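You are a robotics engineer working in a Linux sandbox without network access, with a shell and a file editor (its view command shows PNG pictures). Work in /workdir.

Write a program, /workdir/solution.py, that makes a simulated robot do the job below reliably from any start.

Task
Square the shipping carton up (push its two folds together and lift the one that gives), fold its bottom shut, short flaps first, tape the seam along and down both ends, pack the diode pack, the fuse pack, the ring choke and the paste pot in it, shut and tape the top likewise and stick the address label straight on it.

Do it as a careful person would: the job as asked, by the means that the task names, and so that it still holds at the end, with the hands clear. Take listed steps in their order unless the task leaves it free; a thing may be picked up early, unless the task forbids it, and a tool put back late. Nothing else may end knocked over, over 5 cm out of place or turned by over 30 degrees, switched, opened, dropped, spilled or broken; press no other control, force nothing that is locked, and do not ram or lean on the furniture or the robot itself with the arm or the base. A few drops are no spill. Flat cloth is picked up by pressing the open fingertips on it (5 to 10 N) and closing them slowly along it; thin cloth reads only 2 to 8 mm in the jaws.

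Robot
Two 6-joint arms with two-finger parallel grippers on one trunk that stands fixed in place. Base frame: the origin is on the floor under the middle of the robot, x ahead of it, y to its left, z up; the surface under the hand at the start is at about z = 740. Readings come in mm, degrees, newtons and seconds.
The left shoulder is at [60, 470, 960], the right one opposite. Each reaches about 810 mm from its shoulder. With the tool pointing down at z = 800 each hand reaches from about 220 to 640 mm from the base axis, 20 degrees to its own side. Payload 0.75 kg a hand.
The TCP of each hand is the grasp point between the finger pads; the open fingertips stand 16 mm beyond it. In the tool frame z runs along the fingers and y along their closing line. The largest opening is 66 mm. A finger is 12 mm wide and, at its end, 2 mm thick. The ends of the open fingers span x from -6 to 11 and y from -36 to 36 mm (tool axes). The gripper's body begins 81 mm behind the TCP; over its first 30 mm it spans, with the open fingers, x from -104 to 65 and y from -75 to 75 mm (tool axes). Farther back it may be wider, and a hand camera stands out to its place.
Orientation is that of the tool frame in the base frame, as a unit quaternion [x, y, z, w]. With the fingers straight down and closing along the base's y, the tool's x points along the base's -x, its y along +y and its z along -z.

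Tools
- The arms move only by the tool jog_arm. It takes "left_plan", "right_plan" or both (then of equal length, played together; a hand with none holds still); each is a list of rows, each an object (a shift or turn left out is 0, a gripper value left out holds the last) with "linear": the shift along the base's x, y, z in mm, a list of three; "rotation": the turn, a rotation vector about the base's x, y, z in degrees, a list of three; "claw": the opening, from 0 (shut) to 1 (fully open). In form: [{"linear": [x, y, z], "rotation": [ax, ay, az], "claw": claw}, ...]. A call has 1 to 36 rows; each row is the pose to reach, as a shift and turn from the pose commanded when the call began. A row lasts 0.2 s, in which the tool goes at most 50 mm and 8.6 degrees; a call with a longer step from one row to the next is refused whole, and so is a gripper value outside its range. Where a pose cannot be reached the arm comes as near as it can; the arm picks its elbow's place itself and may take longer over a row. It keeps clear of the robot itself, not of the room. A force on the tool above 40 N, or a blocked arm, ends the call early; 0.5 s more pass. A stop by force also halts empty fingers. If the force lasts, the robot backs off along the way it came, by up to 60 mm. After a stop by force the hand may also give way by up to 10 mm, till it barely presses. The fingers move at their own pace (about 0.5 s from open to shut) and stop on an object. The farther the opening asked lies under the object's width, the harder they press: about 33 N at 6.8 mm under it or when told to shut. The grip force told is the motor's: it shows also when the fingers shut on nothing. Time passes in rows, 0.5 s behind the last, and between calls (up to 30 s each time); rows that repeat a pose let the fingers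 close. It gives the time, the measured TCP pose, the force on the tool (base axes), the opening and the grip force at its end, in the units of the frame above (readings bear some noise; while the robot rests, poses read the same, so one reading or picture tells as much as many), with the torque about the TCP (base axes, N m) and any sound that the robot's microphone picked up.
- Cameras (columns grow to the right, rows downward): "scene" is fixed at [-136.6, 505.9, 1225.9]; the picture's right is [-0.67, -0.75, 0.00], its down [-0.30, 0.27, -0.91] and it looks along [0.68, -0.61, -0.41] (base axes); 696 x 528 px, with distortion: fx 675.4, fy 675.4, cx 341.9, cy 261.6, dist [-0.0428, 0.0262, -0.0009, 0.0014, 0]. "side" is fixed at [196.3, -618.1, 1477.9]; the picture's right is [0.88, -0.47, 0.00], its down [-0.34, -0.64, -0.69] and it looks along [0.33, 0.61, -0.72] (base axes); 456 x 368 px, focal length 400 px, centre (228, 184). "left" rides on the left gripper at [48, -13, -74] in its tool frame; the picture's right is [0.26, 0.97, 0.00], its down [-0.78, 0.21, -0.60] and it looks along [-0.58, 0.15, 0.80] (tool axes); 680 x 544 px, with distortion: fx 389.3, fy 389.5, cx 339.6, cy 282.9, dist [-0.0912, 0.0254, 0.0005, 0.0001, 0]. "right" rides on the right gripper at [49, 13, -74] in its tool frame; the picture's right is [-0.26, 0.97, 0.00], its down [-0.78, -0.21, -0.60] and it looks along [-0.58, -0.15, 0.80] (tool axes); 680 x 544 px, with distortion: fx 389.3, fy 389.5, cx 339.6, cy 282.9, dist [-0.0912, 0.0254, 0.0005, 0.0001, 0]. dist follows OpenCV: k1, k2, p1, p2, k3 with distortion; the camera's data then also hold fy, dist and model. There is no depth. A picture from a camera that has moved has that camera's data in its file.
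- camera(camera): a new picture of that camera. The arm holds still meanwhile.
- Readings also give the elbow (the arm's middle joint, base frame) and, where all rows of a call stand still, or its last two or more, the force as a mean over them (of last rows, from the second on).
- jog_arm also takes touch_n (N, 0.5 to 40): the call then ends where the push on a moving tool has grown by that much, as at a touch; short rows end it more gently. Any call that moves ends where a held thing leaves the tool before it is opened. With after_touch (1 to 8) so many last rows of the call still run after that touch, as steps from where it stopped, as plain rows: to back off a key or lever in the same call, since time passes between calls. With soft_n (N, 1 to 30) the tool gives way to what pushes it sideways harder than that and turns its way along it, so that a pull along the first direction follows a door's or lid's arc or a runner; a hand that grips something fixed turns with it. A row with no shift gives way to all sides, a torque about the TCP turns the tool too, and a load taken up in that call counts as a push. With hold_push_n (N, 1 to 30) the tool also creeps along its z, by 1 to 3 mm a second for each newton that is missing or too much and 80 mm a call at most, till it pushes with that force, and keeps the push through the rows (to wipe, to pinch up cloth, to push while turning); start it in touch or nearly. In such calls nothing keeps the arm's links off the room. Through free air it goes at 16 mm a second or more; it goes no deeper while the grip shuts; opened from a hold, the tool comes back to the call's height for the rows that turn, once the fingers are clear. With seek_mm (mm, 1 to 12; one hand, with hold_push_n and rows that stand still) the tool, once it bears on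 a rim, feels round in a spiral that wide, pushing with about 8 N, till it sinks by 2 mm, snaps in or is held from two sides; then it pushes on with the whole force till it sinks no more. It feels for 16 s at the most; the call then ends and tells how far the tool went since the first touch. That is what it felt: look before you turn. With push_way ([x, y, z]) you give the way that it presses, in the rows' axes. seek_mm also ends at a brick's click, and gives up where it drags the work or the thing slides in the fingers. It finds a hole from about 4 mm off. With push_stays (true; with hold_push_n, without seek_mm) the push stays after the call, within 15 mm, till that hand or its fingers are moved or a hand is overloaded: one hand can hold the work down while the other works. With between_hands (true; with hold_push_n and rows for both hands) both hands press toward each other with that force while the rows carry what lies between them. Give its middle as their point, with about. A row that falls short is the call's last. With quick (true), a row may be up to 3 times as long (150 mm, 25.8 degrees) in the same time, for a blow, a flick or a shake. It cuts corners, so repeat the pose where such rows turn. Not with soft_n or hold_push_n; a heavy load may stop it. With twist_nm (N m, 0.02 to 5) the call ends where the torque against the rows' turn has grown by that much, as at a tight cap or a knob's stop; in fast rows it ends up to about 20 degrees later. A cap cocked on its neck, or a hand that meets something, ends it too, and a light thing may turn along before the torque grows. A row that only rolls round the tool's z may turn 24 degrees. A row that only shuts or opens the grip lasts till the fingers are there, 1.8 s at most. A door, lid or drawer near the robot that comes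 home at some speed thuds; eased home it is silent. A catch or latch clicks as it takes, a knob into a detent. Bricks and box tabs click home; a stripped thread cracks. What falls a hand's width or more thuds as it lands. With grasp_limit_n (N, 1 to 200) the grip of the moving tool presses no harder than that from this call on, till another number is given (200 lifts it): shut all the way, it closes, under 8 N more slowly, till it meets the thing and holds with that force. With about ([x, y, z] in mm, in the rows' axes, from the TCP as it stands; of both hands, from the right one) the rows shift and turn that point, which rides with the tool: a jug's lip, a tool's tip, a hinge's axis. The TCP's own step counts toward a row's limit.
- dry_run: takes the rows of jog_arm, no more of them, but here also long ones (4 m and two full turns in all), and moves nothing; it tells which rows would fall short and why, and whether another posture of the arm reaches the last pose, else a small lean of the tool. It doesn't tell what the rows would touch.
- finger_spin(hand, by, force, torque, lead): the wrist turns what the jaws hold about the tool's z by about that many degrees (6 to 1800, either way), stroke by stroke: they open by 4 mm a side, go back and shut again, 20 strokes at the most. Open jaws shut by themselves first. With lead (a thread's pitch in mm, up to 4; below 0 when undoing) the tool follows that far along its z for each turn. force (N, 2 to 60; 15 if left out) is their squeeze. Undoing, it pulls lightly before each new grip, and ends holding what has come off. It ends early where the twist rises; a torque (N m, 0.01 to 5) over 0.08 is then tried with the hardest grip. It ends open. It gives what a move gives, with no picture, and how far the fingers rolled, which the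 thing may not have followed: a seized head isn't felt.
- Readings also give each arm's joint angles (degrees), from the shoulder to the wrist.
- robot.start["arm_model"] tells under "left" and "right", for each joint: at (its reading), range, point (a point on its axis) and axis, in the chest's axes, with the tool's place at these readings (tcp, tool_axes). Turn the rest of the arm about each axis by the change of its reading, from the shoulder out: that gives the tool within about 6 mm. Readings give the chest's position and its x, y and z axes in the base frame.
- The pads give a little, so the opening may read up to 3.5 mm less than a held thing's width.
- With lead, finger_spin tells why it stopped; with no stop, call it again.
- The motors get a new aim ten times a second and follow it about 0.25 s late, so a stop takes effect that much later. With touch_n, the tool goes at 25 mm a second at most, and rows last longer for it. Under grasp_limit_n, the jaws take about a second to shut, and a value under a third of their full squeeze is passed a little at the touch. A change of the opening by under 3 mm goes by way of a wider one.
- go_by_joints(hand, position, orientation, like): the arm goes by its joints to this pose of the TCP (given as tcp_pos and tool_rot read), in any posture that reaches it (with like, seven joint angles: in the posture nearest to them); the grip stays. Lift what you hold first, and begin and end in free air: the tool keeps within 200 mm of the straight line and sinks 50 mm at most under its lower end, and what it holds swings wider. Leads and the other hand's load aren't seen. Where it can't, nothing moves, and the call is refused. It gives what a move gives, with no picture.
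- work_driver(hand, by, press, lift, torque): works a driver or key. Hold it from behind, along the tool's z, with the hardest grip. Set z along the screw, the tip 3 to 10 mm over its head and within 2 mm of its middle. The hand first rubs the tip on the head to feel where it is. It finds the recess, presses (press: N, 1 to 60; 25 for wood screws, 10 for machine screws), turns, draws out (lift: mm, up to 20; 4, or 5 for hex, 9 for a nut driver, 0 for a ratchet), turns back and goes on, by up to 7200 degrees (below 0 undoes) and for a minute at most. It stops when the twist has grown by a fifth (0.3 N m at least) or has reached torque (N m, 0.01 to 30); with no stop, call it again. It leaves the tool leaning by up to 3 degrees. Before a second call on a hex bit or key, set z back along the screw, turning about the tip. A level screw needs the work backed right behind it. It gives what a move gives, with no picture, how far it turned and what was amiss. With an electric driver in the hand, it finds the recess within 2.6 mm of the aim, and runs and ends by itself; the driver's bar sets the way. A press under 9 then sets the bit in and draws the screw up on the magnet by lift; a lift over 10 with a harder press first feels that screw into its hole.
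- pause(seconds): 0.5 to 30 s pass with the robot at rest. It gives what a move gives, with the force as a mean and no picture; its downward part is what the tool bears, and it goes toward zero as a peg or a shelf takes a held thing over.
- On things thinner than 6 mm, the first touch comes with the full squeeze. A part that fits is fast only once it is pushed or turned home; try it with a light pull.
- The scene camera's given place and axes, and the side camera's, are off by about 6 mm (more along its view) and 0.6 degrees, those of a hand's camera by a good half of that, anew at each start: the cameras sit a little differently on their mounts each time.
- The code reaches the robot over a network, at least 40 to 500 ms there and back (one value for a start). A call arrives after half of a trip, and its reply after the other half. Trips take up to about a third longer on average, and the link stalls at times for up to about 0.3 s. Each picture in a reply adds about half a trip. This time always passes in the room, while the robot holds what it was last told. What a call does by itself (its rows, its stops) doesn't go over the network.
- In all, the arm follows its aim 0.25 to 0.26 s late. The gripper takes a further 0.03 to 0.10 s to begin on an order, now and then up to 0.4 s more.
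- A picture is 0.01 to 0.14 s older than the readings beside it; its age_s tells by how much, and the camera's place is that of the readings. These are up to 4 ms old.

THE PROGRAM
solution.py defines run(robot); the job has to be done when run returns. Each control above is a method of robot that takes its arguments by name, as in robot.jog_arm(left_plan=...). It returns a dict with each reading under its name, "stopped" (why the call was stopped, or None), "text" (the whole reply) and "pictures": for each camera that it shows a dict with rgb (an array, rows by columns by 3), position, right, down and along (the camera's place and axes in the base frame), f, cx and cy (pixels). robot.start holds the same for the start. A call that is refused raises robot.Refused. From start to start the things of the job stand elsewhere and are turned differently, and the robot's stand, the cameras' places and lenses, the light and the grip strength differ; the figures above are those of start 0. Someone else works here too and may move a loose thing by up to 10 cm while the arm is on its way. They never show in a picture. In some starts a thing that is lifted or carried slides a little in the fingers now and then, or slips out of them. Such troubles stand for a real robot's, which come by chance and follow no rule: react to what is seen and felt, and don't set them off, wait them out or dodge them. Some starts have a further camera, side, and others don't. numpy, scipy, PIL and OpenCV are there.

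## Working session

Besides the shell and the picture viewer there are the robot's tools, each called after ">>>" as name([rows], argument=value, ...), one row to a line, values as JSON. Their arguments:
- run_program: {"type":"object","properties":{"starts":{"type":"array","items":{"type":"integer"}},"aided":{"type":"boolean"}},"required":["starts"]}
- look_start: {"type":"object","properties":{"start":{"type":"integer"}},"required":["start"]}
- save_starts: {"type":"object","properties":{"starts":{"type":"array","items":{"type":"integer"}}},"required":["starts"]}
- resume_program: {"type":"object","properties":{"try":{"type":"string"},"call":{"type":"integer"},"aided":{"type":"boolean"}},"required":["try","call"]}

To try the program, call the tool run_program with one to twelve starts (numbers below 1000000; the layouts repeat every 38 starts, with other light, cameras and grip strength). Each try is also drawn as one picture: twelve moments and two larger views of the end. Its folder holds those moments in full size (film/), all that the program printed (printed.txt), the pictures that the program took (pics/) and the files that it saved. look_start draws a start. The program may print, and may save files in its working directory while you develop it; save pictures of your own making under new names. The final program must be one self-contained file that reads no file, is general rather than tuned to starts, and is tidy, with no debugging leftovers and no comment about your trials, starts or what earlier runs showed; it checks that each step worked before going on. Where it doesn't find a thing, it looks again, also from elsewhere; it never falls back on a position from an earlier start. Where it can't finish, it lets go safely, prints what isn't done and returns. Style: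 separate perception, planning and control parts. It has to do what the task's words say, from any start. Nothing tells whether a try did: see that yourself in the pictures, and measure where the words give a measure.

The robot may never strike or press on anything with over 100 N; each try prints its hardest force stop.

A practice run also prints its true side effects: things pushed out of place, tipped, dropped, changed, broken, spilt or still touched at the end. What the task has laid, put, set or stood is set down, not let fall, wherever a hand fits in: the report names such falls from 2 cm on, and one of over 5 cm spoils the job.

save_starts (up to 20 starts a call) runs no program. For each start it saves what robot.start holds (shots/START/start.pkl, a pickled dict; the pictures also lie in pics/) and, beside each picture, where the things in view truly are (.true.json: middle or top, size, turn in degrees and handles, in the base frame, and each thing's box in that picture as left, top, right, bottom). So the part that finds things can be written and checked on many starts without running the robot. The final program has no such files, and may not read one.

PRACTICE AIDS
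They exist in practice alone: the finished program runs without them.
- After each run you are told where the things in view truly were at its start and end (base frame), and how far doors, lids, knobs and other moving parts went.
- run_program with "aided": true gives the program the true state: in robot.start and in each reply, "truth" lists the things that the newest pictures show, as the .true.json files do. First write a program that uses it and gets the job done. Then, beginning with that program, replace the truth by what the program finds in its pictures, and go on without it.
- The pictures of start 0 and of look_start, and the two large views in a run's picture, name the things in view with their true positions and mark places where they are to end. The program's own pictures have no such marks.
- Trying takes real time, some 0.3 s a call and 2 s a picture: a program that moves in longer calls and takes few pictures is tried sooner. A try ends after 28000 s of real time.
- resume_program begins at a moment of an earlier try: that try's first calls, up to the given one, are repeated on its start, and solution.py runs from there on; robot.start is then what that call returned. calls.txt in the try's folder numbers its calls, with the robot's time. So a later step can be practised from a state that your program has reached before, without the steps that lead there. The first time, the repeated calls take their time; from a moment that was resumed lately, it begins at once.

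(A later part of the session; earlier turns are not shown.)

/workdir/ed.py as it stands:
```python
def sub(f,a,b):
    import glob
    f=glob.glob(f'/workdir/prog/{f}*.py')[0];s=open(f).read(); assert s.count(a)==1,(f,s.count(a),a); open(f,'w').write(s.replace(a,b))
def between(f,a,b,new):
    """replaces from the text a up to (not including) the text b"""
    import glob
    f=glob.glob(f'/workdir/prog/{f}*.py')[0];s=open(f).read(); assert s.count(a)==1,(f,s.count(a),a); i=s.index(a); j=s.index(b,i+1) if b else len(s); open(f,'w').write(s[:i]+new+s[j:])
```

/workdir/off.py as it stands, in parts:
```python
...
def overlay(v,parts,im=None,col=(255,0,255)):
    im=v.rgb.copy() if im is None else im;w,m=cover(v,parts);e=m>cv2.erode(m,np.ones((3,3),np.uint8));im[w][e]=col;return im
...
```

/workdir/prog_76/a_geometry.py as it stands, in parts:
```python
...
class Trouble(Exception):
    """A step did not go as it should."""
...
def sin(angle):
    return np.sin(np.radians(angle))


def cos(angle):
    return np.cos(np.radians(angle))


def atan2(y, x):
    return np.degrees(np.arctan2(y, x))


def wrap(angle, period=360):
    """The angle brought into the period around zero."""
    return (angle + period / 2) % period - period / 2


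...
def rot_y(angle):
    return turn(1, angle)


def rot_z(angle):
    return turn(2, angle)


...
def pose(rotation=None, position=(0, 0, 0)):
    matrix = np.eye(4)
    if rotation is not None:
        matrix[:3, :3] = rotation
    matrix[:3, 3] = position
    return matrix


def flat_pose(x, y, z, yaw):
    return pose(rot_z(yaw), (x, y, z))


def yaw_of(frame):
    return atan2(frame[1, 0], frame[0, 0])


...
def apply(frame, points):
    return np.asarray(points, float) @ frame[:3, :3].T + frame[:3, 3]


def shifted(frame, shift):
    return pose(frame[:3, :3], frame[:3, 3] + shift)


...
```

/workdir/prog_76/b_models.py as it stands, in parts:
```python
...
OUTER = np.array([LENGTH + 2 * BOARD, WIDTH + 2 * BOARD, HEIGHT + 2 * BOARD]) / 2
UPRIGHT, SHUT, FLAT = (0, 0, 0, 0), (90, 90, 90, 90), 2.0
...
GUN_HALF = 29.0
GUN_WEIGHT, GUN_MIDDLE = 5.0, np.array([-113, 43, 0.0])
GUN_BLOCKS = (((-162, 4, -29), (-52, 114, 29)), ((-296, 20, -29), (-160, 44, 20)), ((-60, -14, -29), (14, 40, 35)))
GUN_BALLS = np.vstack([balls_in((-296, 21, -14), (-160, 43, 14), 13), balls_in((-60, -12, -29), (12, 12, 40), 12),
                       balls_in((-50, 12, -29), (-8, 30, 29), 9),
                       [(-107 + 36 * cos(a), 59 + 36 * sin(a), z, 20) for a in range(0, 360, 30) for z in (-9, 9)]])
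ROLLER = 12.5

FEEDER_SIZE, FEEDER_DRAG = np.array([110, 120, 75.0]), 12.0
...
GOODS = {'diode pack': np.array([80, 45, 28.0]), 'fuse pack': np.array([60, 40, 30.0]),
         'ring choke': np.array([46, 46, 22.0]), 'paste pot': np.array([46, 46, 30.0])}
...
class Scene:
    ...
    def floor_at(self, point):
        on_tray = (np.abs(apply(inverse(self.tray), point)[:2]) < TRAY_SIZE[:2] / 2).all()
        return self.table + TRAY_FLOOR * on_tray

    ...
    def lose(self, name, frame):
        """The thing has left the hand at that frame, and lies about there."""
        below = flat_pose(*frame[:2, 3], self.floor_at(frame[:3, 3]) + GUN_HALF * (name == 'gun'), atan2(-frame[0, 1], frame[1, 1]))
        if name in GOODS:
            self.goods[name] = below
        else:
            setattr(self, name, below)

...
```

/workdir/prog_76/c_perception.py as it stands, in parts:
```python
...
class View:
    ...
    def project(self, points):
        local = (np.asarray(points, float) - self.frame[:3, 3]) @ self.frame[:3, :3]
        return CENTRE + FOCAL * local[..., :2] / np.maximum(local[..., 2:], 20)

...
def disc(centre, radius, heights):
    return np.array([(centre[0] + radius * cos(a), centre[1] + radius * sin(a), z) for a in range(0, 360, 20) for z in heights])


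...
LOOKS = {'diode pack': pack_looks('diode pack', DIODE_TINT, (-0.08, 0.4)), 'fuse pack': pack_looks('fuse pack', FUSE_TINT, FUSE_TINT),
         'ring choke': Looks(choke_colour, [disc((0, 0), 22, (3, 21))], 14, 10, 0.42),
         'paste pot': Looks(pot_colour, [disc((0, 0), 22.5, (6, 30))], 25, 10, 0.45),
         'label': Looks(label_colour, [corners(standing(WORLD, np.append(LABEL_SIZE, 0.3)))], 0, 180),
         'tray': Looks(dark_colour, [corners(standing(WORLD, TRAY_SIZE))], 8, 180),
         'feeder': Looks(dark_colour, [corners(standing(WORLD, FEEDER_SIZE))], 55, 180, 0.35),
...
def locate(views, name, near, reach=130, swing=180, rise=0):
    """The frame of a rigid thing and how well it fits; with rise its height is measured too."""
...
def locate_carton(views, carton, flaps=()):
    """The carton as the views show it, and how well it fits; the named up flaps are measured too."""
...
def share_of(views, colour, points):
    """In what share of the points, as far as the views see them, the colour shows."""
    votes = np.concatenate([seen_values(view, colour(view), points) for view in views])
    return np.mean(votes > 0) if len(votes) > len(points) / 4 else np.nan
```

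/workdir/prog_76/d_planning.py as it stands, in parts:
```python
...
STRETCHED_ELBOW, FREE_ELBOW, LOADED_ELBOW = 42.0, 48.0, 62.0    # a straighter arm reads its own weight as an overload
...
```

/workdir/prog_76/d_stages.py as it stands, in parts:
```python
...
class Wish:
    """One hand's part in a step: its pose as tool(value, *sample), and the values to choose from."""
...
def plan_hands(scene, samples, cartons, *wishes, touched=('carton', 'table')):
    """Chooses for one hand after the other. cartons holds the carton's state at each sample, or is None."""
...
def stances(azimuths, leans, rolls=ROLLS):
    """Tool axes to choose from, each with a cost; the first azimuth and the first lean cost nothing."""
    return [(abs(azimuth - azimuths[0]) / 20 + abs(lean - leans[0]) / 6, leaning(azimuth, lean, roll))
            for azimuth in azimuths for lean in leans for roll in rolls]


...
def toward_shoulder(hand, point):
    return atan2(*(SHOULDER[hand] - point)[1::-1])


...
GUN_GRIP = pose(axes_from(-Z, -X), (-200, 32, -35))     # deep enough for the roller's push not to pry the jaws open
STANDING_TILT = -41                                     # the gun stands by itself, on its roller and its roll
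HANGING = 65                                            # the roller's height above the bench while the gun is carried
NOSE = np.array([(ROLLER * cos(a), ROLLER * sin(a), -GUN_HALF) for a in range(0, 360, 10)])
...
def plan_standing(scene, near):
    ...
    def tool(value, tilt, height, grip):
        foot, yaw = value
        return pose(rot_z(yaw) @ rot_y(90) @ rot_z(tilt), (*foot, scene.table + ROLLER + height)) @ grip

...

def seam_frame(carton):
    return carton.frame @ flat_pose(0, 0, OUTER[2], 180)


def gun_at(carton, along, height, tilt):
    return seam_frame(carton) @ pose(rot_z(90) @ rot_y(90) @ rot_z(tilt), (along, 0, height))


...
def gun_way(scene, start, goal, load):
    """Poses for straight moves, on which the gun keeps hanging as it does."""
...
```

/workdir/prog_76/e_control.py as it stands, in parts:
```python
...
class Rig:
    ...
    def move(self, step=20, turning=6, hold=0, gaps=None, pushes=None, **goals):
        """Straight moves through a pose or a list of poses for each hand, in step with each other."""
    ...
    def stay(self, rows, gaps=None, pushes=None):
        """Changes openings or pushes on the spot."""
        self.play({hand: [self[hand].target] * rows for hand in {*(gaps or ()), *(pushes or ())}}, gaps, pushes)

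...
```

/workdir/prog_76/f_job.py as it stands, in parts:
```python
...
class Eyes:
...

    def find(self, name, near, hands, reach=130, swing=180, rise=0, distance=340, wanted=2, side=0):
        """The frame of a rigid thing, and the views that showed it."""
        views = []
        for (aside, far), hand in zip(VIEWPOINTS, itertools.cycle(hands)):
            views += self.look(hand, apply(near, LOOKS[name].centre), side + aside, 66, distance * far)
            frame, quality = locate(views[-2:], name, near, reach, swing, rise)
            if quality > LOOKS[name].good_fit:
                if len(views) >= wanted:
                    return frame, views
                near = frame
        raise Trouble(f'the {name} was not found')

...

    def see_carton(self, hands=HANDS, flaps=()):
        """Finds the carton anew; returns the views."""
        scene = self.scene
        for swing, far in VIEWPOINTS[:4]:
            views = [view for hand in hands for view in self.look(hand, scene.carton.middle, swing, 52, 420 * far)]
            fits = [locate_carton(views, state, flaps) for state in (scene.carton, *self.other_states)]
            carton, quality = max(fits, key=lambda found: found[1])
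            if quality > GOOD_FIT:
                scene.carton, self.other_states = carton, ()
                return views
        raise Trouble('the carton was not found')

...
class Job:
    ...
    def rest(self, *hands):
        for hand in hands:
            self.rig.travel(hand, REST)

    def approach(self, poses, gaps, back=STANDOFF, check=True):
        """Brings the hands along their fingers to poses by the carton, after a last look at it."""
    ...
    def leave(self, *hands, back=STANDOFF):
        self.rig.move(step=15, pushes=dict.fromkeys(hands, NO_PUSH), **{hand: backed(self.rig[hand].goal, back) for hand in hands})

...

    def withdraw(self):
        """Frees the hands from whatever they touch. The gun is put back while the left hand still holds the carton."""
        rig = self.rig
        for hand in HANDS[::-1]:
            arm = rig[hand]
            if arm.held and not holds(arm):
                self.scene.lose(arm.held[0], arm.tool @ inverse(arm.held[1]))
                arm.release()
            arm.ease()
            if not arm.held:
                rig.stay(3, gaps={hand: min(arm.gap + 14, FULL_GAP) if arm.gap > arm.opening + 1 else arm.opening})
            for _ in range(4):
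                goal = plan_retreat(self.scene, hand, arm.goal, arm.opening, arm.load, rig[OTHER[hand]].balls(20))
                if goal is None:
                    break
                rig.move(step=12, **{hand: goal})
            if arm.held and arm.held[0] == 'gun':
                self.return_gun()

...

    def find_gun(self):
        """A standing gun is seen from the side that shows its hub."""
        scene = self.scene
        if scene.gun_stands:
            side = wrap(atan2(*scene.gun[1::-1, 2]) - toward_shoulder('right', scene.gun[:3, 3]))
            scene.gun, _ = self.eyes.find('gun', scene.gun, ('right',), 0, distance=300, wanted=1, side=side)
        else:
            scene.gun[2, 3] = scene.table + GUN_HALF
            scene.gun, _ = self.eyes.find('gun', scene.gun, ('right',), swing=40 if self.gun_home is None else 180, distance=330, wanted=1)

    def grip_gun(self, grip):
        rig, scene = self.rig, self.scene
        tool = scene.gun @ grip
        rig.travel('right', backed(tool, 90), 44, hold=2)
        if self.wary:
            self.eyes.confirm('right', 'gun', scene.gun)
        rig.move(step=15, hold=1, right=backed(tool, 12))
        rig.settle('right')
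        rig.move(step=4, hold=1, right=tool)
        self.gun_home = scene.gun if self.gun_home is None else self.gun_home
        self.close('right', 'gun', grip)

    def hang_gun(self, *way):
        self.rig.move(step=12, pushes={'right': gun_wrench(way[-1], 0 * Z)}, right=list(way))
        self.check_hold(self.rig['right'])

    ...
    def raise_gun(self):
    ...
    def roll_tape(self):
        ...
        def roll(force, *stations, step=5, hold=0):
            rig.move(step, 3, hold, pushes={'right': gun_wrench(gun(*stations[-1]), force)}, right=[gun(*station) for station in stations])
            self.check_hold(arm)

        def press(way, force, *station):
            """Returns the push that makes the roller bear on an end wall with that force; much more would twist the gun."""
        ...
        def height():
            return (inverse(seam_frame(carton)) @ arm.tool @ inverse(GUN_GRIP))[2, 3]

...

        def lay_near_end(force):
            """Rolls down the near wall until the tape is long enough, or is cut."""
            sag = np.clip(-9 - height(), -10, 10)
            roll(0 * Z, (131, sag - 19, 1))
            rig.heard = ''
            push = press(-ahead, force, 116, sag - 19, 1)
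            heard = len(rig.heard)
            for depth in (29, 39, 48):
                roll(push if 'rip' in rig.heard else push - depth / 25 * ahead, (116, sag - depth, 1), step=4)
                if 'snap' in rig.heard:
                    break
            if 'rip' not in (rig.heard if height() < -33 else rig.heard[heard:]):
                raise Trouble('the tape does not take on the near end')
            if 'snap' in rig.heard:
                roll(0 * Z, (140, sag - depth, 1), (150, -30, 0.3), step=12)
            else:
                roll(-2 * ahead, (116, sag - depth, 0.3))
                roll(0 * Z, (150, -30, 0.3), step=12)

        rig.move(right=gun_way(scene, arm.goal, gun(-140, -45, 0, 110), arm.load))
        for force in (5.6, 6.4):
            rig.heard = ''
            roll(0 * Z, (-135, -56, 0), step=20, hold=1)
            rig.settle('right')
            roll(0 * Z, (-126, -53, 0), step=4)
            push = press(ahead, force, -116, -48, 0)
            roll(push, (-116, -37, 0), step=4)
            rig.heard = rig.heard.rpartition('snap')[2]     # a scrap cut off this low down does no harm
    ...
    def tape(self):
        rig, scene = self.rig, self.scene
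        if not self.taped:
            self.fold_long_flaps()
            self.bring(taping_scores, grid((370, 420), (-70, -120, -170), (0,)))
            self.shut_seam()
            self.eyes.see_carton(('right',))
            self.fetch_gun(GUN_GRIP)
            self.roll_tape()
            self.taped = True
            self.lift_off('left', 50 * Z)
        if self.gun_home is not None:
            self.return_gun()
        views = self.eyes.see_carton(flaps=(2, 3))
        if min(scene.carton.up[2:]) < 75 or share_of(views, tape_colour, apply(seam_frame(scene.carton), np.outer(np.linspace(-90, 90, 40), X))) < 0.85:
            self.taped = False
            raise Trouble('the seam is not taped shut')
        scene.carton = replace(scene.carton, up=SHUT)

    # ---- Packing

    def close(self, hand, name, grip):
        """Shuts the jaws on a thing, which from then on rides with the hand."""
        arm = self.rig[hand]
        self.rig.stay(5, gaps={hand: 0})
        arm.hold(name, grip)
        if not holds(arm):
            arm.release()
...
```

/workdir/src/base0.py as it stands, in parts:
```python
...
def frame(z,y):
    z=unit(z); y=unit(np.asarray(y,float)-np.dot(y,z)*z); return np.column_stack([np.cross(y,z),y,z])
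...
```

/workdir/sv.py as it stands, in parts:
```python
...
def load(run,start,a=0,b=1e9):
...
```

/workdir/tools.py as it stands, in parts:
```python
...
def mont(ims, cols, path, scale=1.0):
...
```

View /workdir/tmp/a.png

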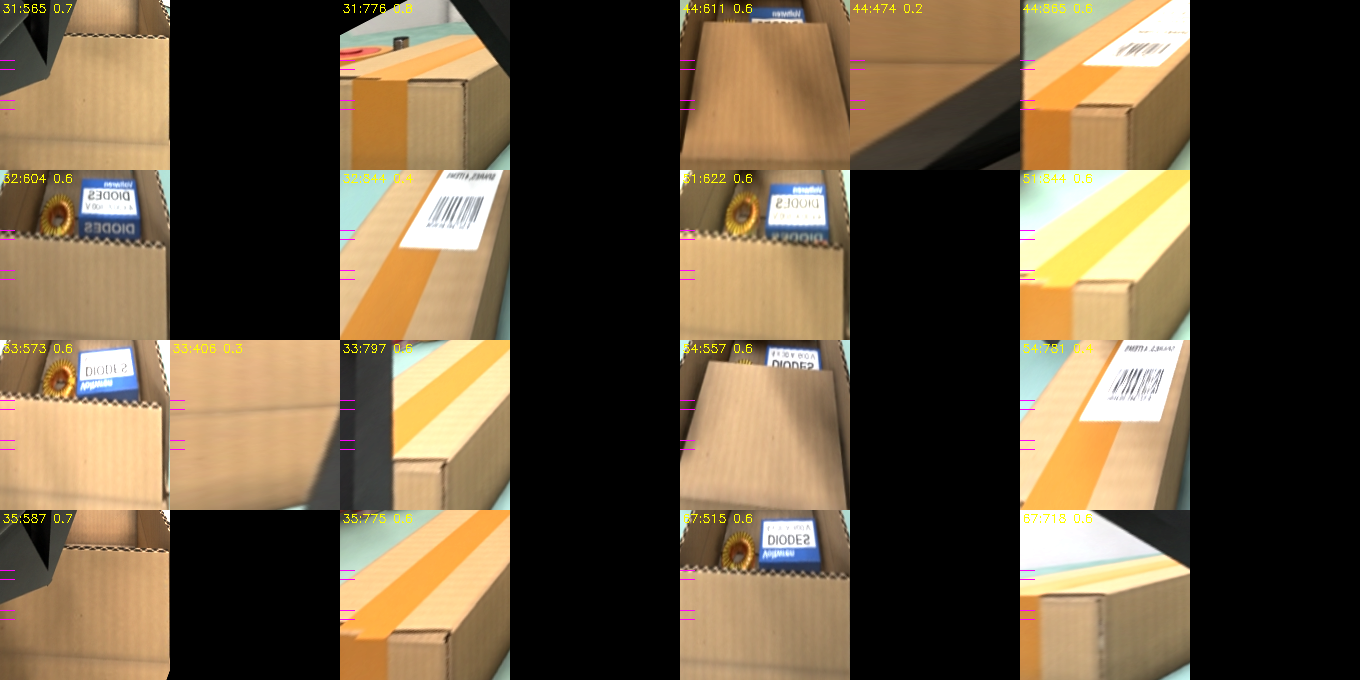

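```bash
cd /workdir && cat > tmp/v2.py <<'E'
import sys
from sv import *
from c_perception import *
from d_stages import *
run=int(sys.argv[1]); rows=[]
for start in map(int,sys.argv[2:]):
    A=load(run,start)
    V=[v for v in A if v.stage>=8 and v.scene.carton is not None and v.scene.carton.standing]
    last=lambda st:max([v.n for v in V if v.stage==st and 'return_gun' in v.tag] or [1e9])
    row=[]
    for lo,hi in ((8,9),(16,18)):
      first=last(lo)
      for end in (-1,1):
        best=None
        for v in V:
            if not lo<=v.stage<=hi or v.n<first: continue
            c=v.scene.carton
            if min(c.up)<60: continue
            p=apply(c.frame,np.array([end*OUTER[0],0,0])); n=c.frame[:3,0]*end
            d=v.frame[:3,3]-p; s=d@n/np.linalg.norm(d)
            px=v.project(p[None])[0]
            if 30<px[0]<650 and 30<px[1]<510 and v.seen[int(px[1]),int(px[0])] and (best is None or s>best[0]): best=(s,v)
        if best is None or best[0]<0.05: row.append(np.zeros((170,170,3),np.uint8)); continue
        v=best[1]; c=v.scene.carton
        ys,zs=np.meshgrid(np.arange(-85,85),np.arange(85,-85,-1))
        P=apply(c.frame,np.dstack([np.full(ys.shape,end*OUTER[0]),ys,zs]).reshape(-1,3)).reshape(170,170,3)
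        im=cv2.remap(v.rgb,v.project(P).astype(np.float32),None,cv2.INTER_LINEAR)
        im=np.clip(im*1.3,0,255).astype(np.uint8)
        for z in (-49,-1,49): cv2.line(im,(0,int(85-z)),(14,int(85-z)),(255,0,255),1)
        cv2.putText(im,f'{start}:{v.n} {best[0]:.1f}',(2,12),0,.4,(0,0,255),1)
        row.append(im)
    rows.append(np.hstack(row))
h=(len(rows)+1)//2
rows+= [rows[0]*0]*(2*h-len(rows))
cv2.imwrite('tmp/a.png',np.hstack([np.vstack(rows[:h]),np.vstack(rows[h:])])[...,::-1])
E
./py tmp/v2.py 76 31 32 33 35 44 51 54 67 60 34
```

```text
(no output)
```

View /workdir/tmp/a.png

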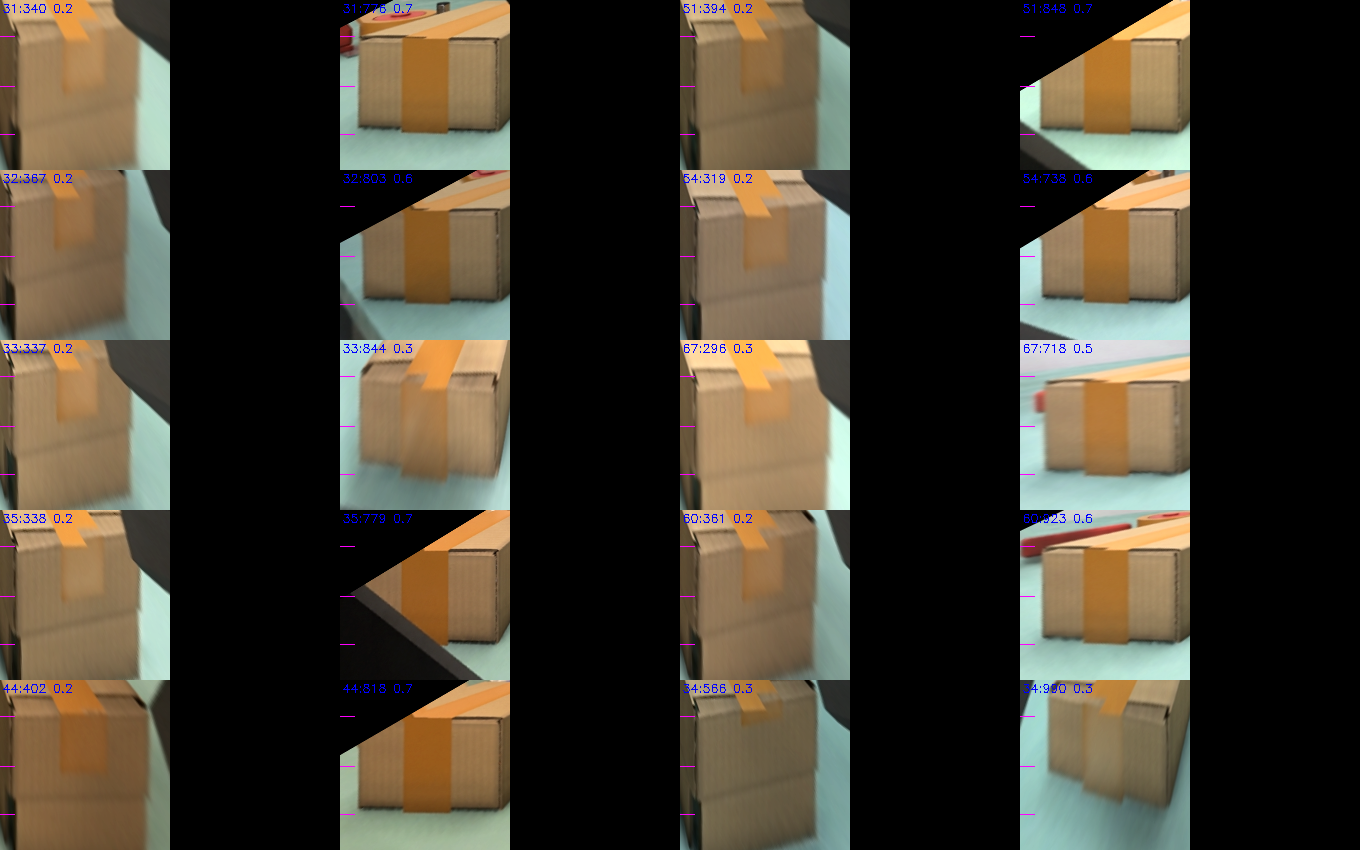

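```bash
cd /workdir
grep -n -A48 "^class Wish" prog/d_planning.py; grep -n -A6 "^def axes_from\|^def stances\|^def touching" prog/*.py; sed -n 208,240p prog/b_models.py; sed -n 767,782p prog/f_job.py; grep -n "STANDING_TILT\|-107" prog/*.py | cut -c1-110
```

```text
prog/a_geometry.py:87:def axes_from(z, x):
prog/a_geometry.py-88-    """Rotation with the given z axis and with its x axis as near to x as can be."""
prog/a_geometry.py-89-    z = unit(z)
prog/a_geometry.py-90-    x = unit(x - np.dot(x, z) * z)
prog/a_geometry.py-91-    return np.column_stack([x, np.cross(z, x), z])
prog/a_geometry.py-92-
prog/a_geometry.py-93-
--
prog/a_geometry.py:207:def touching(rotation, point, normal, gap=0.0):
prog/a_geometry.py-208-    """Tool pose whose foremost fingertip corner lies in the face through point with that normal."""
prog/a_geometry.py-209-    local = rotation.T @ normal
prog/a_geometry.py-210-    lead = 5 * abs(local[0]) + (gap / 2 + 2) * abs(local[1])
prog/a_geometry.py-211-    return with_tip_at(rotation, point + lead * normal)
--
prog/d_stages.py:56:def stances(azimuths, leans, rolls=ROLLS):
prog/d_stages.py-57-    """Tool axes to choose from, each with a cost; the first azimuth and the first lean cost nothing."""
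prog/d_stages.py-58-    return [(abs(azimuth - azimuths[0]) / 20 + abs(lean - leans[0]) / 6, leaning(azimuth, lean, roll))
prog/d_stages.py-59-            for azimuth in azimuths for lean in leans for roll in rolls]
prog/d_stages.py-60-
prog/d_stages.py-61-
prog/d_stages.py-62-def lowest(tool):
    return moved_balls(inverse(grip), GUN_BALLS if size is None else balls_in(size * (-0.5, -0.5, 0), size * (0.5, 0.5, 1), 10))


@dataclass
class Scene:
    """What is known of the room. Until a part of it is seen, a generous block stands for it."""
    table: float = 741.0
    edge: np.ndarray = field(default_factory=lambda: flat_pose(280, -475, 741, 0))
    card: list = field(default_factory=lambda: [block(WORLD, (630, -600, 740), (900, 500, 1020))])
    carton: Carton = None
    gun: np.ndarray = None
    feeder: np.ndarray = None
    label: np.ndarray = None
    tray: np.ndarray = None
    goods: dict = field(default_factory=dict)

    def solids(self):
        found = {'table': [block(self.edge, (0, -600, -100), (900, 1500, 0))], 'card': self.card,
                 'stand': [block(WORLD, (-300, -700, 600), (175, 700, 848))]
                 + [block(pose(None, place), (-55, -55, -130), (55, 55, 25)) for place in SHOULDER.values()]}
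        if self.carton is not None:
            found['carton'] = self.carton.blocks()
        if self.gun is not None:
            found['gun'] = [block(self.gun, *extent) for extent in GUN_BLOCKS]
        if self.feeder is not None:
            found['feeder'] = [standing(self.feeder, FEEDER_SIZE), block(self.feeder, (-63, -52, 68), (-55, 52, 75))]
        if self.label is not None:
            found['label'] = [standing(self.label, np.append(LABEL_SIZE, 2))]
        if self.tray is not None:
            found['tray'] = [standing(self.tray, TRAY_SIZE)]
        found.update({name: [standing(frame, GOODS[name])] for name, frame in self.goods.items()})
        if self.feeder is None or self.carton is None:
            found['unseen'] = [block(WORLD, (240, -800, 740), (900, 500, self.table + 90))]
    def close(self, hand, name, grip):
        """Shuts the jaws on a thing, which from then on rides with the hand."""
        arm = self.rig[hand]
        self.rig.stay(5, gaps={hand: 0})
        arm.hold(name, grip)
        if not holds(arm):
            arm.release()
            self.rig.stay(3, gaps={hand: FULL_GAP})
            raise Trouble(f'the fingers missed the {name}')
        self.scene.take(name)

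    @staticmethod
    def check_hold(arm):
        if not holds(arm):
            raise Trouble(f'the {arm.held[0]} slipped from the fingers')

prog/b_models.py:186:                       [(-107 + 36 * cos(a), 59 + 36 * sin(a), z, 20) for a in range(0, 3
prog/c_perception.py:269:         'gun': Looks(red_colour, [disc((-107, 59), 36.7, (23.5,)), brick((-296, 22, 
prog/d_stages.py:545:STANDING_TILT = -41                                     # the gun stands by itself, on it
prog/d_stages.py:580:    samples = [(0, HANGING, BENCH_GRIP), (STANDING_TILT, 0, BENCH_GRIP), (STANDING_TILT, 
prog/f_job.py:13:              (-6, 2, 111, 73, 48, 64), (44, -35, 154, -77, 22, 5), (65, -29, 144, -107, 35, 
prog/f_job.py:584:                self.hang_gun(shifted(standing @ grip, 20 * Z), shifted(standing @ pose(rot_
prog/f_job.py:604:            goal = stood(STANDING_TILT, height, held)
prog/f_job.py:609:        slid = (height + early) / cos(STANDING_TILT) if early > 7 else 0
prog/f_job.py:615:        standing = stood(STANDING_TILT, 0, WORLD)
```

```bash
cd /workdir && sed -n 8,55p prog/d_stages.py; grep -n -A8 "^def leaning" prog/a_geometry.py; grep -n -A62 "^class Reach" prog/d_planning.py
```

```text
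ENOUGH = 12.0
ROLLS = tuple(range(-180, 180, 30))
TIP = np.array([(x, y, 16.0) for x in (-2, 8) for y in (-2, 2)])
SHANK = np.array([(x, y, 0.0) for x in (-6, 11) for y in (-8, 8)])


@dataclass
class Plan:
    """For each hand a function that gives its pose, and how safe the whole is; below 0 it is not."""
    score: float
    tools: dict

    def poses(self, *sample):
        return {hand: tool(*sample) for hand, tool in self.tools.items()}

    def ways(self, samples):
        return {hand: [tool(*sample) for sample in samples] for hand, tool in self.tools.items()}


@dataclass
class Wish:
    """One hand's part in a step: its pose as tool(value, *sample), and the values to choose from."""
    hand: str
    tool: object
    options: list
    gap: float = 0
    elbow: float = FREE_ELBOW
    load: np.ndarray = field(default_factory=lambda: NO_BALLS)
    standoff: float = STANDOFF


def plan_hands(scene, samples, cartons, *wishes, touched=('carton', 'table')):
    """Chooses for one hand after the other. cartons holds the carton's state at each sample, or is None."""
    fixed = scene.only(*(name for name in touched if name != 'carton' and name not in scene.goods))
    near = [fixed + (carton.blocks() if carton else []) for carton in cartons or [None] * len(samples)]
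    plan, other = Plan(AMPLE, {}), None
    for wish in wishes:
        reach = Reach(wish.hand, scene.blocks(*touched), near, wish.gap, wish.load, wish.elbow, other)
        score, plan.tools[wish.hand] = reach.best(wish.tool, samples, wish.options, wish.standoff)
        plan.score = min(plan.score, score)
        if score < -20:
            return Plan(score, {rest.hand: functools.partial(rest.tool, rest.options[0][1]) for rest in wishes} | plan.tools)
        balls = np.vstack([finger_balls(round(wish.gap)), wish.load, body_balls(wish.hand)])
        other = [arm_balls(wish.hand, joints, balls) for joints in postures(wish.hand, plan.ways(samples)[wish.hand])]
    return plan


@functools.cache
94:def leaning(azimuth, lean, roll):
95-    """Tool axes: fingers down, the wrist leaning toward the azimuth; at roll 0 the camera is below."""
96-    return rot_z(azimuth) @ rot_y(lean) @ np.diag([1.0, -1.0, -1.0]) @ rot_z(roll)
97-
98-
99-def pose(rotation=None, position=(0, 0, 0)):
100-    matrix = np.eye(4)
101-    if rotation is not None:
102-        matrix[:3, :3] = rotation
45:class Reach:
46-    """What a hand has to keep clear of along a row of poses.
47-
48-    The whole hand clears the blocks; only its body clears those of near, which holds a list of
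49-    blocks for each pose; other holds the other arm's balls for each pose.
50-    """
51-    hand: str
52-    blocks: list
53-    near: list = None
54-    gap: float = 0
55-    load: np.ndarray = field(default_factory=lambda: NO_BALLS)
56-    elbow: float = FREE_ELBOW
57-    other: list = None
58-
59-    def margins(self, ways, steps=None):
60-        """The least margin, in mm or degrees, of each of several equally long rows of tool poses."""
61-        joints = postures(self.hand, np.array(ways))
62-        margin = joint_margin(joints, self.elbow).min(-1)
63-        margin[np.nan_to_num(np.abs(np.diff(joints, axis=1))).max((1, 2), initial=0) > 150] = -99
64-        chosen = np.flatnonzero(margin > -10)
65-        front = np.vstack([finger_balls(round(self.gap)), self.load])
66-        for column, step in enumerate(steps or range(joints.shape[1])):
67-            centres, radii = arm_balls(self.hand, joints[chosen, column], np.vstack([front, body_balls(self.hand)]))
68-            gaps = block_gaps(centres, radii, self.blocks)
69-            if self.near:
70-                gaps = np.minimum(gaps, block_gaps(centres[:, len(front):], radii[len(front):], self.near[step]))
71-            if self.other:
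72-                gaps = np.minimum(gaps, ball_gaps(centres, radii, *self.other[step]))
73-            margin[chosen] = np.minimum(margin[chosen], gaps)
74-            chosen = chosen[margin[chosen] > -10]
75-        return margin
76-
77-    def best(self, tool, samples, options, standoff=0):
78-        """Of the options, each a cost and a value, the one whose poses tool(value, *sample) leave most margin.
79-
80-        The hand comes in and leaves along its fingers by standoff. Returns the margin less the
81-        cost, and the function tool with that value filled in.
82-        """
83-        steps = [0, *range(len(samples)), len(samples) - 1]
84-        backs = np.zeros((len(steps), 1))
85-        backs[[0, -1]] = standoff
86-        kept = slice(None) if standoff else slice(1, -1)
87-        best, options = (-np.inf, -np.inf, None), sorted(options, key=lambda option: option[0])
88-        for first in range(0, len(options), 24):
89-            costs, values = zip(*options[first:first + 24])
90-            if AMPLE - costs[0] <= best[0]:
91-                break
92-            ways = np.array([[tool(value, *sample) for sample in samples] for value in values])[:, steps]
93-            ways[..., :3, 3] -= backs * ways[..., :3, 2]
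94-            margins = self.margins(ways[:, kept], steps[kept])
95-            scores = np.where(margins < 0, margins - 10, np.maximum(np.minimum(margins, AMPLE) - costs, margins / 10))
96-            pick = int(np.argmax(scores + margins / 100))
97-            best = max(best, (scores[pick], margins[pick], values[pick]), key=lambda found: found[:2])
98-        return best[0], functools.partial(tool, best[2])
99-
100-
101-def free_way(hand, start, goal, tool_balls, blocks, other, rng, berth=20.0):
102-    """Postures to pass through from start to goal; the berth shrinks only where an end lies closer."""
103-    def gaps(joints):
104-        centres, radii = arm_balls(hand, joints, tool_balls)
105-        return np.minimum(block_gaps(centres, radii, blocks), ball_gaps(centres, radii, *other))
106-
107-    def span(difference):
```

```bash
cd /workdir && grep -n "^def yaw_of" -A3 prog/a_geometry.py; cat > tmp/e1.py <<'E'
from ed import *
sub('b_',"""GUN_WEIGHT, GUN_MIDDLE = 5.0, np.array([-113, 43, 0.0])
""","""GUN_WEIGHT, GUN_MIDDLE, HUB = 5.0, np.array([-113, 43, 0.0]), np.array([-107, 59, 0.0])
""")
sub('b_',"""[(-107 + 36 * cos(a), 59 + 36 * sin(a), z, 20) for a in range(0, 360, 30) for z in (-9, 9)]])
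ROLLER = 12.5
""","""[(*HUB + (36 * cos(a), 36 * sin(a), z), 20) for a in range(0, 360, 30) for z in (-9, 9)]])
ROLLER, ROLL = 12.5, 54.5
STANDING_TILT, SUPINE_TILT = -41, -111.5    # the gun stands on its roll and its roller, or rests on its roll and its handle


def upright(yaw, tilt):
    \"\"\"The gun's axes with its roller level; at no tilt the nose points down.\"\"\"
    return rot_z(yaw) @ rot_y(90) @ rot_z(tilt)


def resting_guns(frame, table):
    \"\"\"How the gun may come to rest below that frame: lying, standing or supine.\"\"\"
    yaw = atan2(*frame[1::-1, 2]) if frame[2, 2] < 0.5 else yaw_of(frame)
    ways = ((rot_z(yaw), GUN_HALF), (upright(yaw, STANDING_TILT), ROLL), (upright(yaw, SUPINE_TILT), ROLL))
    return [pose(rotation, (*apply(frame, HUB)[:2], table + height)) @ pose(None, -HUB) for rotation, height in ways]

""")
sub('b_',"""        below = flat_pose(*frame[:2, 3], self.floor_at(frame[:3, 3]) + GUN_HALF * (name == 'gun'), atan2(-frame[0, 1], frame[1, 1]))
        if name in GOODS:
            self.goods[name] = below
        else:""","""        below = flat_pose(*frame[:2, 3], self.floor_at(frame[:3, 3]), atan2(-frame[0, 1], frame[1, 1]))
        if name in GOODS:
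            self.goods[name] = below
        elif name == 'gun':
            self.gun = resting_guns(frame, self.table)[int(frame[2, 2] < 0.5)]
        else:""")
sub('c_',"disc((-107, 59), 36.7","disc(HUB[:2], 36.7")
sub('d_s',"""STANDING_TILT = -41                                     # the gun stands by itself, on its roller and its roll
""","")
sub('d_s',"pose(rot_z(yaw) @ rot_y(90) @ rot_z(tilt), (*foot,","pose(upright(yaw, tilt), (*foot,")
sub('d_s',"pose(rot_z(90) @ rot_y(90) @ rot_z(tilt), (along","pose(upright(90, tilt), (along")
sub('d_s',"""def seam_frame(carton):""","""def plan_righting(scene, gun):
    \"\"\"The supine gun is rolled forward on its roll by its handle, which pivots in the jaws; the tool takes the share of that way.\"\"\"
    def tool(stance, share):
        angle = share * (STANDING_TILT - SUPINE_TILT)
        handle = apply(gun, HUB + rot_z(angle) @ ((-240, 32, 0) - HUB))
        return pose(stance, handle + ROLL * np.radians(angle) * np.cross(gun[:3, 2], Z))

    options = stances((yaw_of(gun),), (0, 8, 16), (0,)) + stances((yaw_of(gun),), (0,), (180,))
    return plan_hands(replace(scene, gun=None), [(0,), (0.5,), (1,)], None, Wish('right', tool, options, 50, LOADED_ELBOW), touched=('table',))


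def seam_frame(carton):""")
sub('f_',"""wanted=2, side=0):
        \"\"\"The frame of a rigid thing, and the views that showed it.\"\"\"""","""wanted=2, side=0, others=()):
        \"\"\"The frame of a rigid thing, and the views that showed it; others holds other ways in which it may rest.\"\"\"""")
sub('f_',"""near, reach, swing, rise)
            if quality > LOOKS[name].good_fit:
                if len""","""near, reach, swing, rise)
            if others and quality <= LOOKS[name].good_fit:
                frame, quality = max((locate(views[-2:], name, other, swing=60) for other in others), key=lambda found: found[1])
            if quality > LOOKS[name].good_fit:
                if len""")
between('f_',"    def find_gun(self):","    def grip_gun(","""    def find_gun(self):
        \"\"\"A standing gun is seen from the side that shows its hub.\"\"\"
        scene, handled = self.scene, self.gun_home is not None
        if scene.gun_stands:
            how = dict(reach=0, distance=300, side=wrap(atan2(*scene.gun[1::-1, 2]) - toward_shoulder('right', scene.gun[:3, 3])))
        else:
            scene.gun[2, 3] = scene.table + GUN_HALF
            how = dict(swing=180 if handled else 40, distance=330)
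        scene.gun, _ = self.eyes.find('gun', scene.gun, ('right',), wanted=1, others=resting_guns(scene.gun, scene.table) if handled else (), **how)

""")
sub('f_',"""            if scene.gun_stands:
                standing = scene.gun
                self.grip_gun(grip)
                self.hang_gun(shifted(standing @ grip, 20 * Z), shifted(standing @ pose(rot_z(-STANDING_TILT)) @ grip, HANGING * Z))
            else:
                self.raise_gun()
""","""            gun = scene.gun
            if not scene.gun_stands:
                self.raise_gun()
            elif gun[2, 0] > 0:
                self.right_gun()
            else:
                self.grip_gun(grip)
                self.hang_gun(shifted(gun @ grip, 20 * Z), shifted(gun @ pose(rot_z(-STANDING_TILT)) @ grip, HANGING * Z))

    def right_gun(self):
        rig, scene = self.rig, self.scene
        plan = plan_righting(scene, scene.gun)
        if plan.score < 0:
            raise Trouble('the gun is out of reach')
        rolled = plan.tools['right']
        self.approach({'right': rolled(0)}, {'right': 50}, check=False)
        rig.stay(5, gaps={'right': 22})
        rig.move(step=8, hold=2, right=[rolled(share) for share in np.linspace(0.1, 1, 10)])
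        rig.stay(4, gaps={'right': 50})
        self.leave('right', back=90)
        scene.lose('gun', scene.gun)
        self.find_gun()
        if scene.gun[2, 0] > 0.1:
            raise Trouble('the gun did not roll onto its roller')
""")
between('f_',"        def lay_near_end(force):","        rig.move(right=gun_way(","""        def lay_near_end(force):
            \"\"\"Rolls down the near wall until the tape is long enough, or is cut. The push swings the nose aside, so it is aimed off.\"\"\"
            sag = np.clip(-9 - height(), -10, 10)
            rig.heard = ''
            for aside in (-6, -14):
                roll(0 * Z, (131, sag - 19, 1, aside))
                push = press(-ahead, force, 116, sag - 19, 1, aside)
                heard = len(rig.heard)
                for depth in (29, 39, 49):
                    roll(push if 'rip' in rig.heard else push - depth / 25 * ahead, (116, sag - depth, 1, aside - 2), step=4)
                    if 'snap' in rig.heard:
                        break
                if 'rip' in rig.heard[heard:] or 'snap' in rig.heard:
                    break
                roll(0 * Z, (128, sag - depth, 1, aside))
            if 'rip' not in rig.heard[heard:] and not ('rip' in rig.heard and 'snap' in rig.heard and height() < -33):
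                raise Trouble('the tape does not take on the near end')
            if 'snap' in rig.heard:
                roll(0 * Z, (140, sag - depth, 1, aside), (150, -30, 0.3), step=12)
            else:
                roll(-2 * ahead, (116, sag - depth, 0.3, aside))
                roll(0 * Z, (150, -30, 0.3), step=12)

""")
between('f_',"        views = self.eyes.see_carton(flaps=(2, 3))\n        if min(scene.carton.up[2:]) < 75","    # ---- Packing","""        scene.carton = replace(scene.carton, up=SHUT)
        views = self.eyes.see_carton()
        lines = (apply(seam_frame(scene.carton), np.linspace((-90, side, 0), (90, side, 0), 40)) for side in (-8, 8))
        if any(share_of(views, tape_colour, line) < 0.85 for line in lines):
            self.taped = False
            raise Trouble('the seam is not taped shut')

""")
E
./py tmp/e1.py; grep -n "def between" -A6 ed.py; grep -n "def grip_gun\|# ---- Packing\|rig.move(right=gun_way" prog/f_job.py; cat > tmp/v1.py <<'E'
from sv import *
from c_perception import *
from d_stages import *
V=load(76,65,362,372)
sc=V[0].scene
g=pose(upright(-110,0),(496,-508,800))
G=resting_guns(g,sc.table)
ims=[]
for i,v in enumerate(V):
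    R=[locate(V[max(0,i-1):i+1],'gun',o,swing=60) for o in G]
    print(v.n,[round(r[1],2) for r in R],apply(R[2][0],GUN_MIDDLE).round(),round(yaw_of(R[2][0])))
    im=v.rgb.copy()
    overlay(v,[apply(R[2][0],p) for p in LOOKS['gun'].parts+[disc(HUB[:2],54.5,(23,)),disc((0,0),12.5,(-29,29))]],im)
    ims.append(im)
    if R[2][1]>.3:
        p=plan_righting(sc,R[2][0]); print(p.score,p.tools['right'](0).round(1)[:3,2:].T,p.tools['right'](1)[:3,3])
mont(ims,3,'tmp/a.png',.5)
for s in (31,32,33,34,35,36,44,51,54,60,67):
    A=[v for v in load(76,s) if v.stage in(8,16)]
    for i,v in enumerate(A):
        if 'return_gun' in v.tag and 'withdraw' not in v.tag and i+2<len(A) and 'see_carton' in A[i+1].tag:
            W=A[i+1:i+3]; c,q=locate_carton(W,replace(W[0].scene.carton,up=SHUT),())
            print(s,round(q,2),[round(share_of(W,tape_colour,apply(seam_frame(c),np.linspace((-90,y,0),(90,y,0),40))),2) for y in (-14,-8,8,14)],end='; ')
E
./py tmp/v1.py
```

```text
111:def yaw_of(frame):
112-    return atan2(frame[1, 0], frame[0, 0])
113-
114-
4:def between(f,a,b,new):
5-    """replaces from the text a up to (not including) the text b"""
6-    import glob
7-    f=glob.glob(f'/workdir/prog/{f}*.py')[0];s=open(f).read(); assert s.count(a)==1,(f,s.count(a),a); i=s.index(a); j=s.index(b,i+1) if b else len(s); open(f,'w').write(s[:i]+new+s[j:])
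560:    def grip_gun(self, grip):
746:        rig.move(right=gun_way(scene, arm.goal, gun(-140, -45, 0, 110), arm.load))
790:    # ---- Packing
363 [np.float32(0.12), np.float32(0.18), np.float32(0.58)] [ 492. -479.  807.] 163
17.333333333333332 [[   0.3   -0.1   -1. ]
 [ 608.7 -514.5  771. ]] [ 480.7 -475.4  912.7]
365 [np.float32(0.11), np.float32(0.1), np.float32(0.49)] [ 494. -472.  807.] 161
17.333333333333332 [[   0.3   -0.1   -1. ]
 [ 608.9 -512.8  771. ]] [ 482.7 -468.1  912.7]
367 [np.float32(0.49), -1.0, np.float32(0.58)] [ 494. -476.  807.] 162
17.333333333333332 [[   0.3   -0.1   -1. ]
 [ 610.4 -513.1  771. ]] [ 483.  -472.3  912.7]
369 [np.float32(0.28), np.float32(0.09), np.float32(0.61)] [ 493. -479.  807.] 163
17.333333333333332 [[   0.3   -0.1   -1. ]
 [ 609.7 -515.   771. ]] [ 481.7 -475.9  912.7]
371 [np.float32(0.11), np.float32(0.18), np.float32(0.52)] [ 494. -474.  807.] 162
17.333333333333332 [[   0.3   -0.1   -1. ]
 [ 609.7 -512.3  771. ]] [ 482.6 -470.4  912.7]
31 0.73 [np.float64(1.0), np.float64(1.0), np.float64(1.0), np.float64(1.0)]; 31 0.73 [np.float64(1.0), np.float64(1.0), np.float64(1.0), np.float64(1.0)]; 32 0.7 [np.float64(1.0), np.float64(1.0), np.float64(1.0), np.float64(1.0)]; 32 0.7 [np.float64(1.0), np.float64(1.0), np.float64(1.0), np.float64(1.0)]; 33 0.74 [np.float64(1.0), np.float64(1.0), np.float64(1.0), np.float64(1.0)]; 33 0.7 [np.float64(1.0), np.float64(1.0), np.float64(1.0), np.float64(1.0)]; 34 0.7 [np.float64(1.0), np.float64(1.0), np.float64(1.0), np.float64(1.0)]; 34 0.69 [np.float64(1.0), np.float64(1.0), np.float64(1.0), np.float64(1.0)]; 35 0.77 [np.float64(1.0), np.float64(1.0), np.float64(1.0), np.float64(1.0)]; 35 0.71 [np.float64(1.0), np.float64(1.0), np.float64(1.0), np.float64(1.0)]; 36 0.77 [np.float64(1.0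), np.float64(1.0), np.float64(1.0), np.float64(1.0)]; 36 0.76 [np.float64(1.0), np.float64(1.0), np.float64(1.0), np.float64(1.0)]; 36 0.77 [np.float64(1.0), np.float64(1.0), np.float64(1.0), np.float64(1.0)]; 36 0.77 [np.float64(1.0), np.float64(1.0), np.float64(1.0), np.float64(1.0)]; 36 0.74 [np.float64(1.0), np.float64(1.0), np.float64(1.0), np.float64(1.0)]; 44 0.76 [np.float64(1.0), np.float64(1.0), np.float64(1.0), np.float64(1.0)]; 44 0.76 [np.float64(1.0), np.float64(1.0), np.float64(1.0), np.float64(1.0)]; 51 0.8 [np.float64(1.0), np.float64(1.0), np.float64(1.0), np.float64(1.0)]; 51 0.71 [np.float64(1.0), np.float64(1.0), np.float64(1.0), np.float64(1.0)]; 54 0.8 [np.float64(1.0), np.float64(1.0), np.float64(1.0), np.float64(1.0)]; 54 0.69 [np.float64(1.0), np.float64(1.0), np.float64(1.0), np.float64(1.0)]; 60 0.79 [np.float64(1.0), np.float64(1.0), np.float64(1.0), np.float64(1.0)]; 60 0.72 [np.float64(1.0), np.float64(1.0), np.float64(1.0), np.float64(1.0)]; 67 0.74 [np.float64(1.0), np.float64(1.0), np.float64(1.0), np.float64(1.0)]; 67 0.69 [np.float64(1.0), np.float64(1.0), np.float64(1.0), np.float64(1.0)]; 
```

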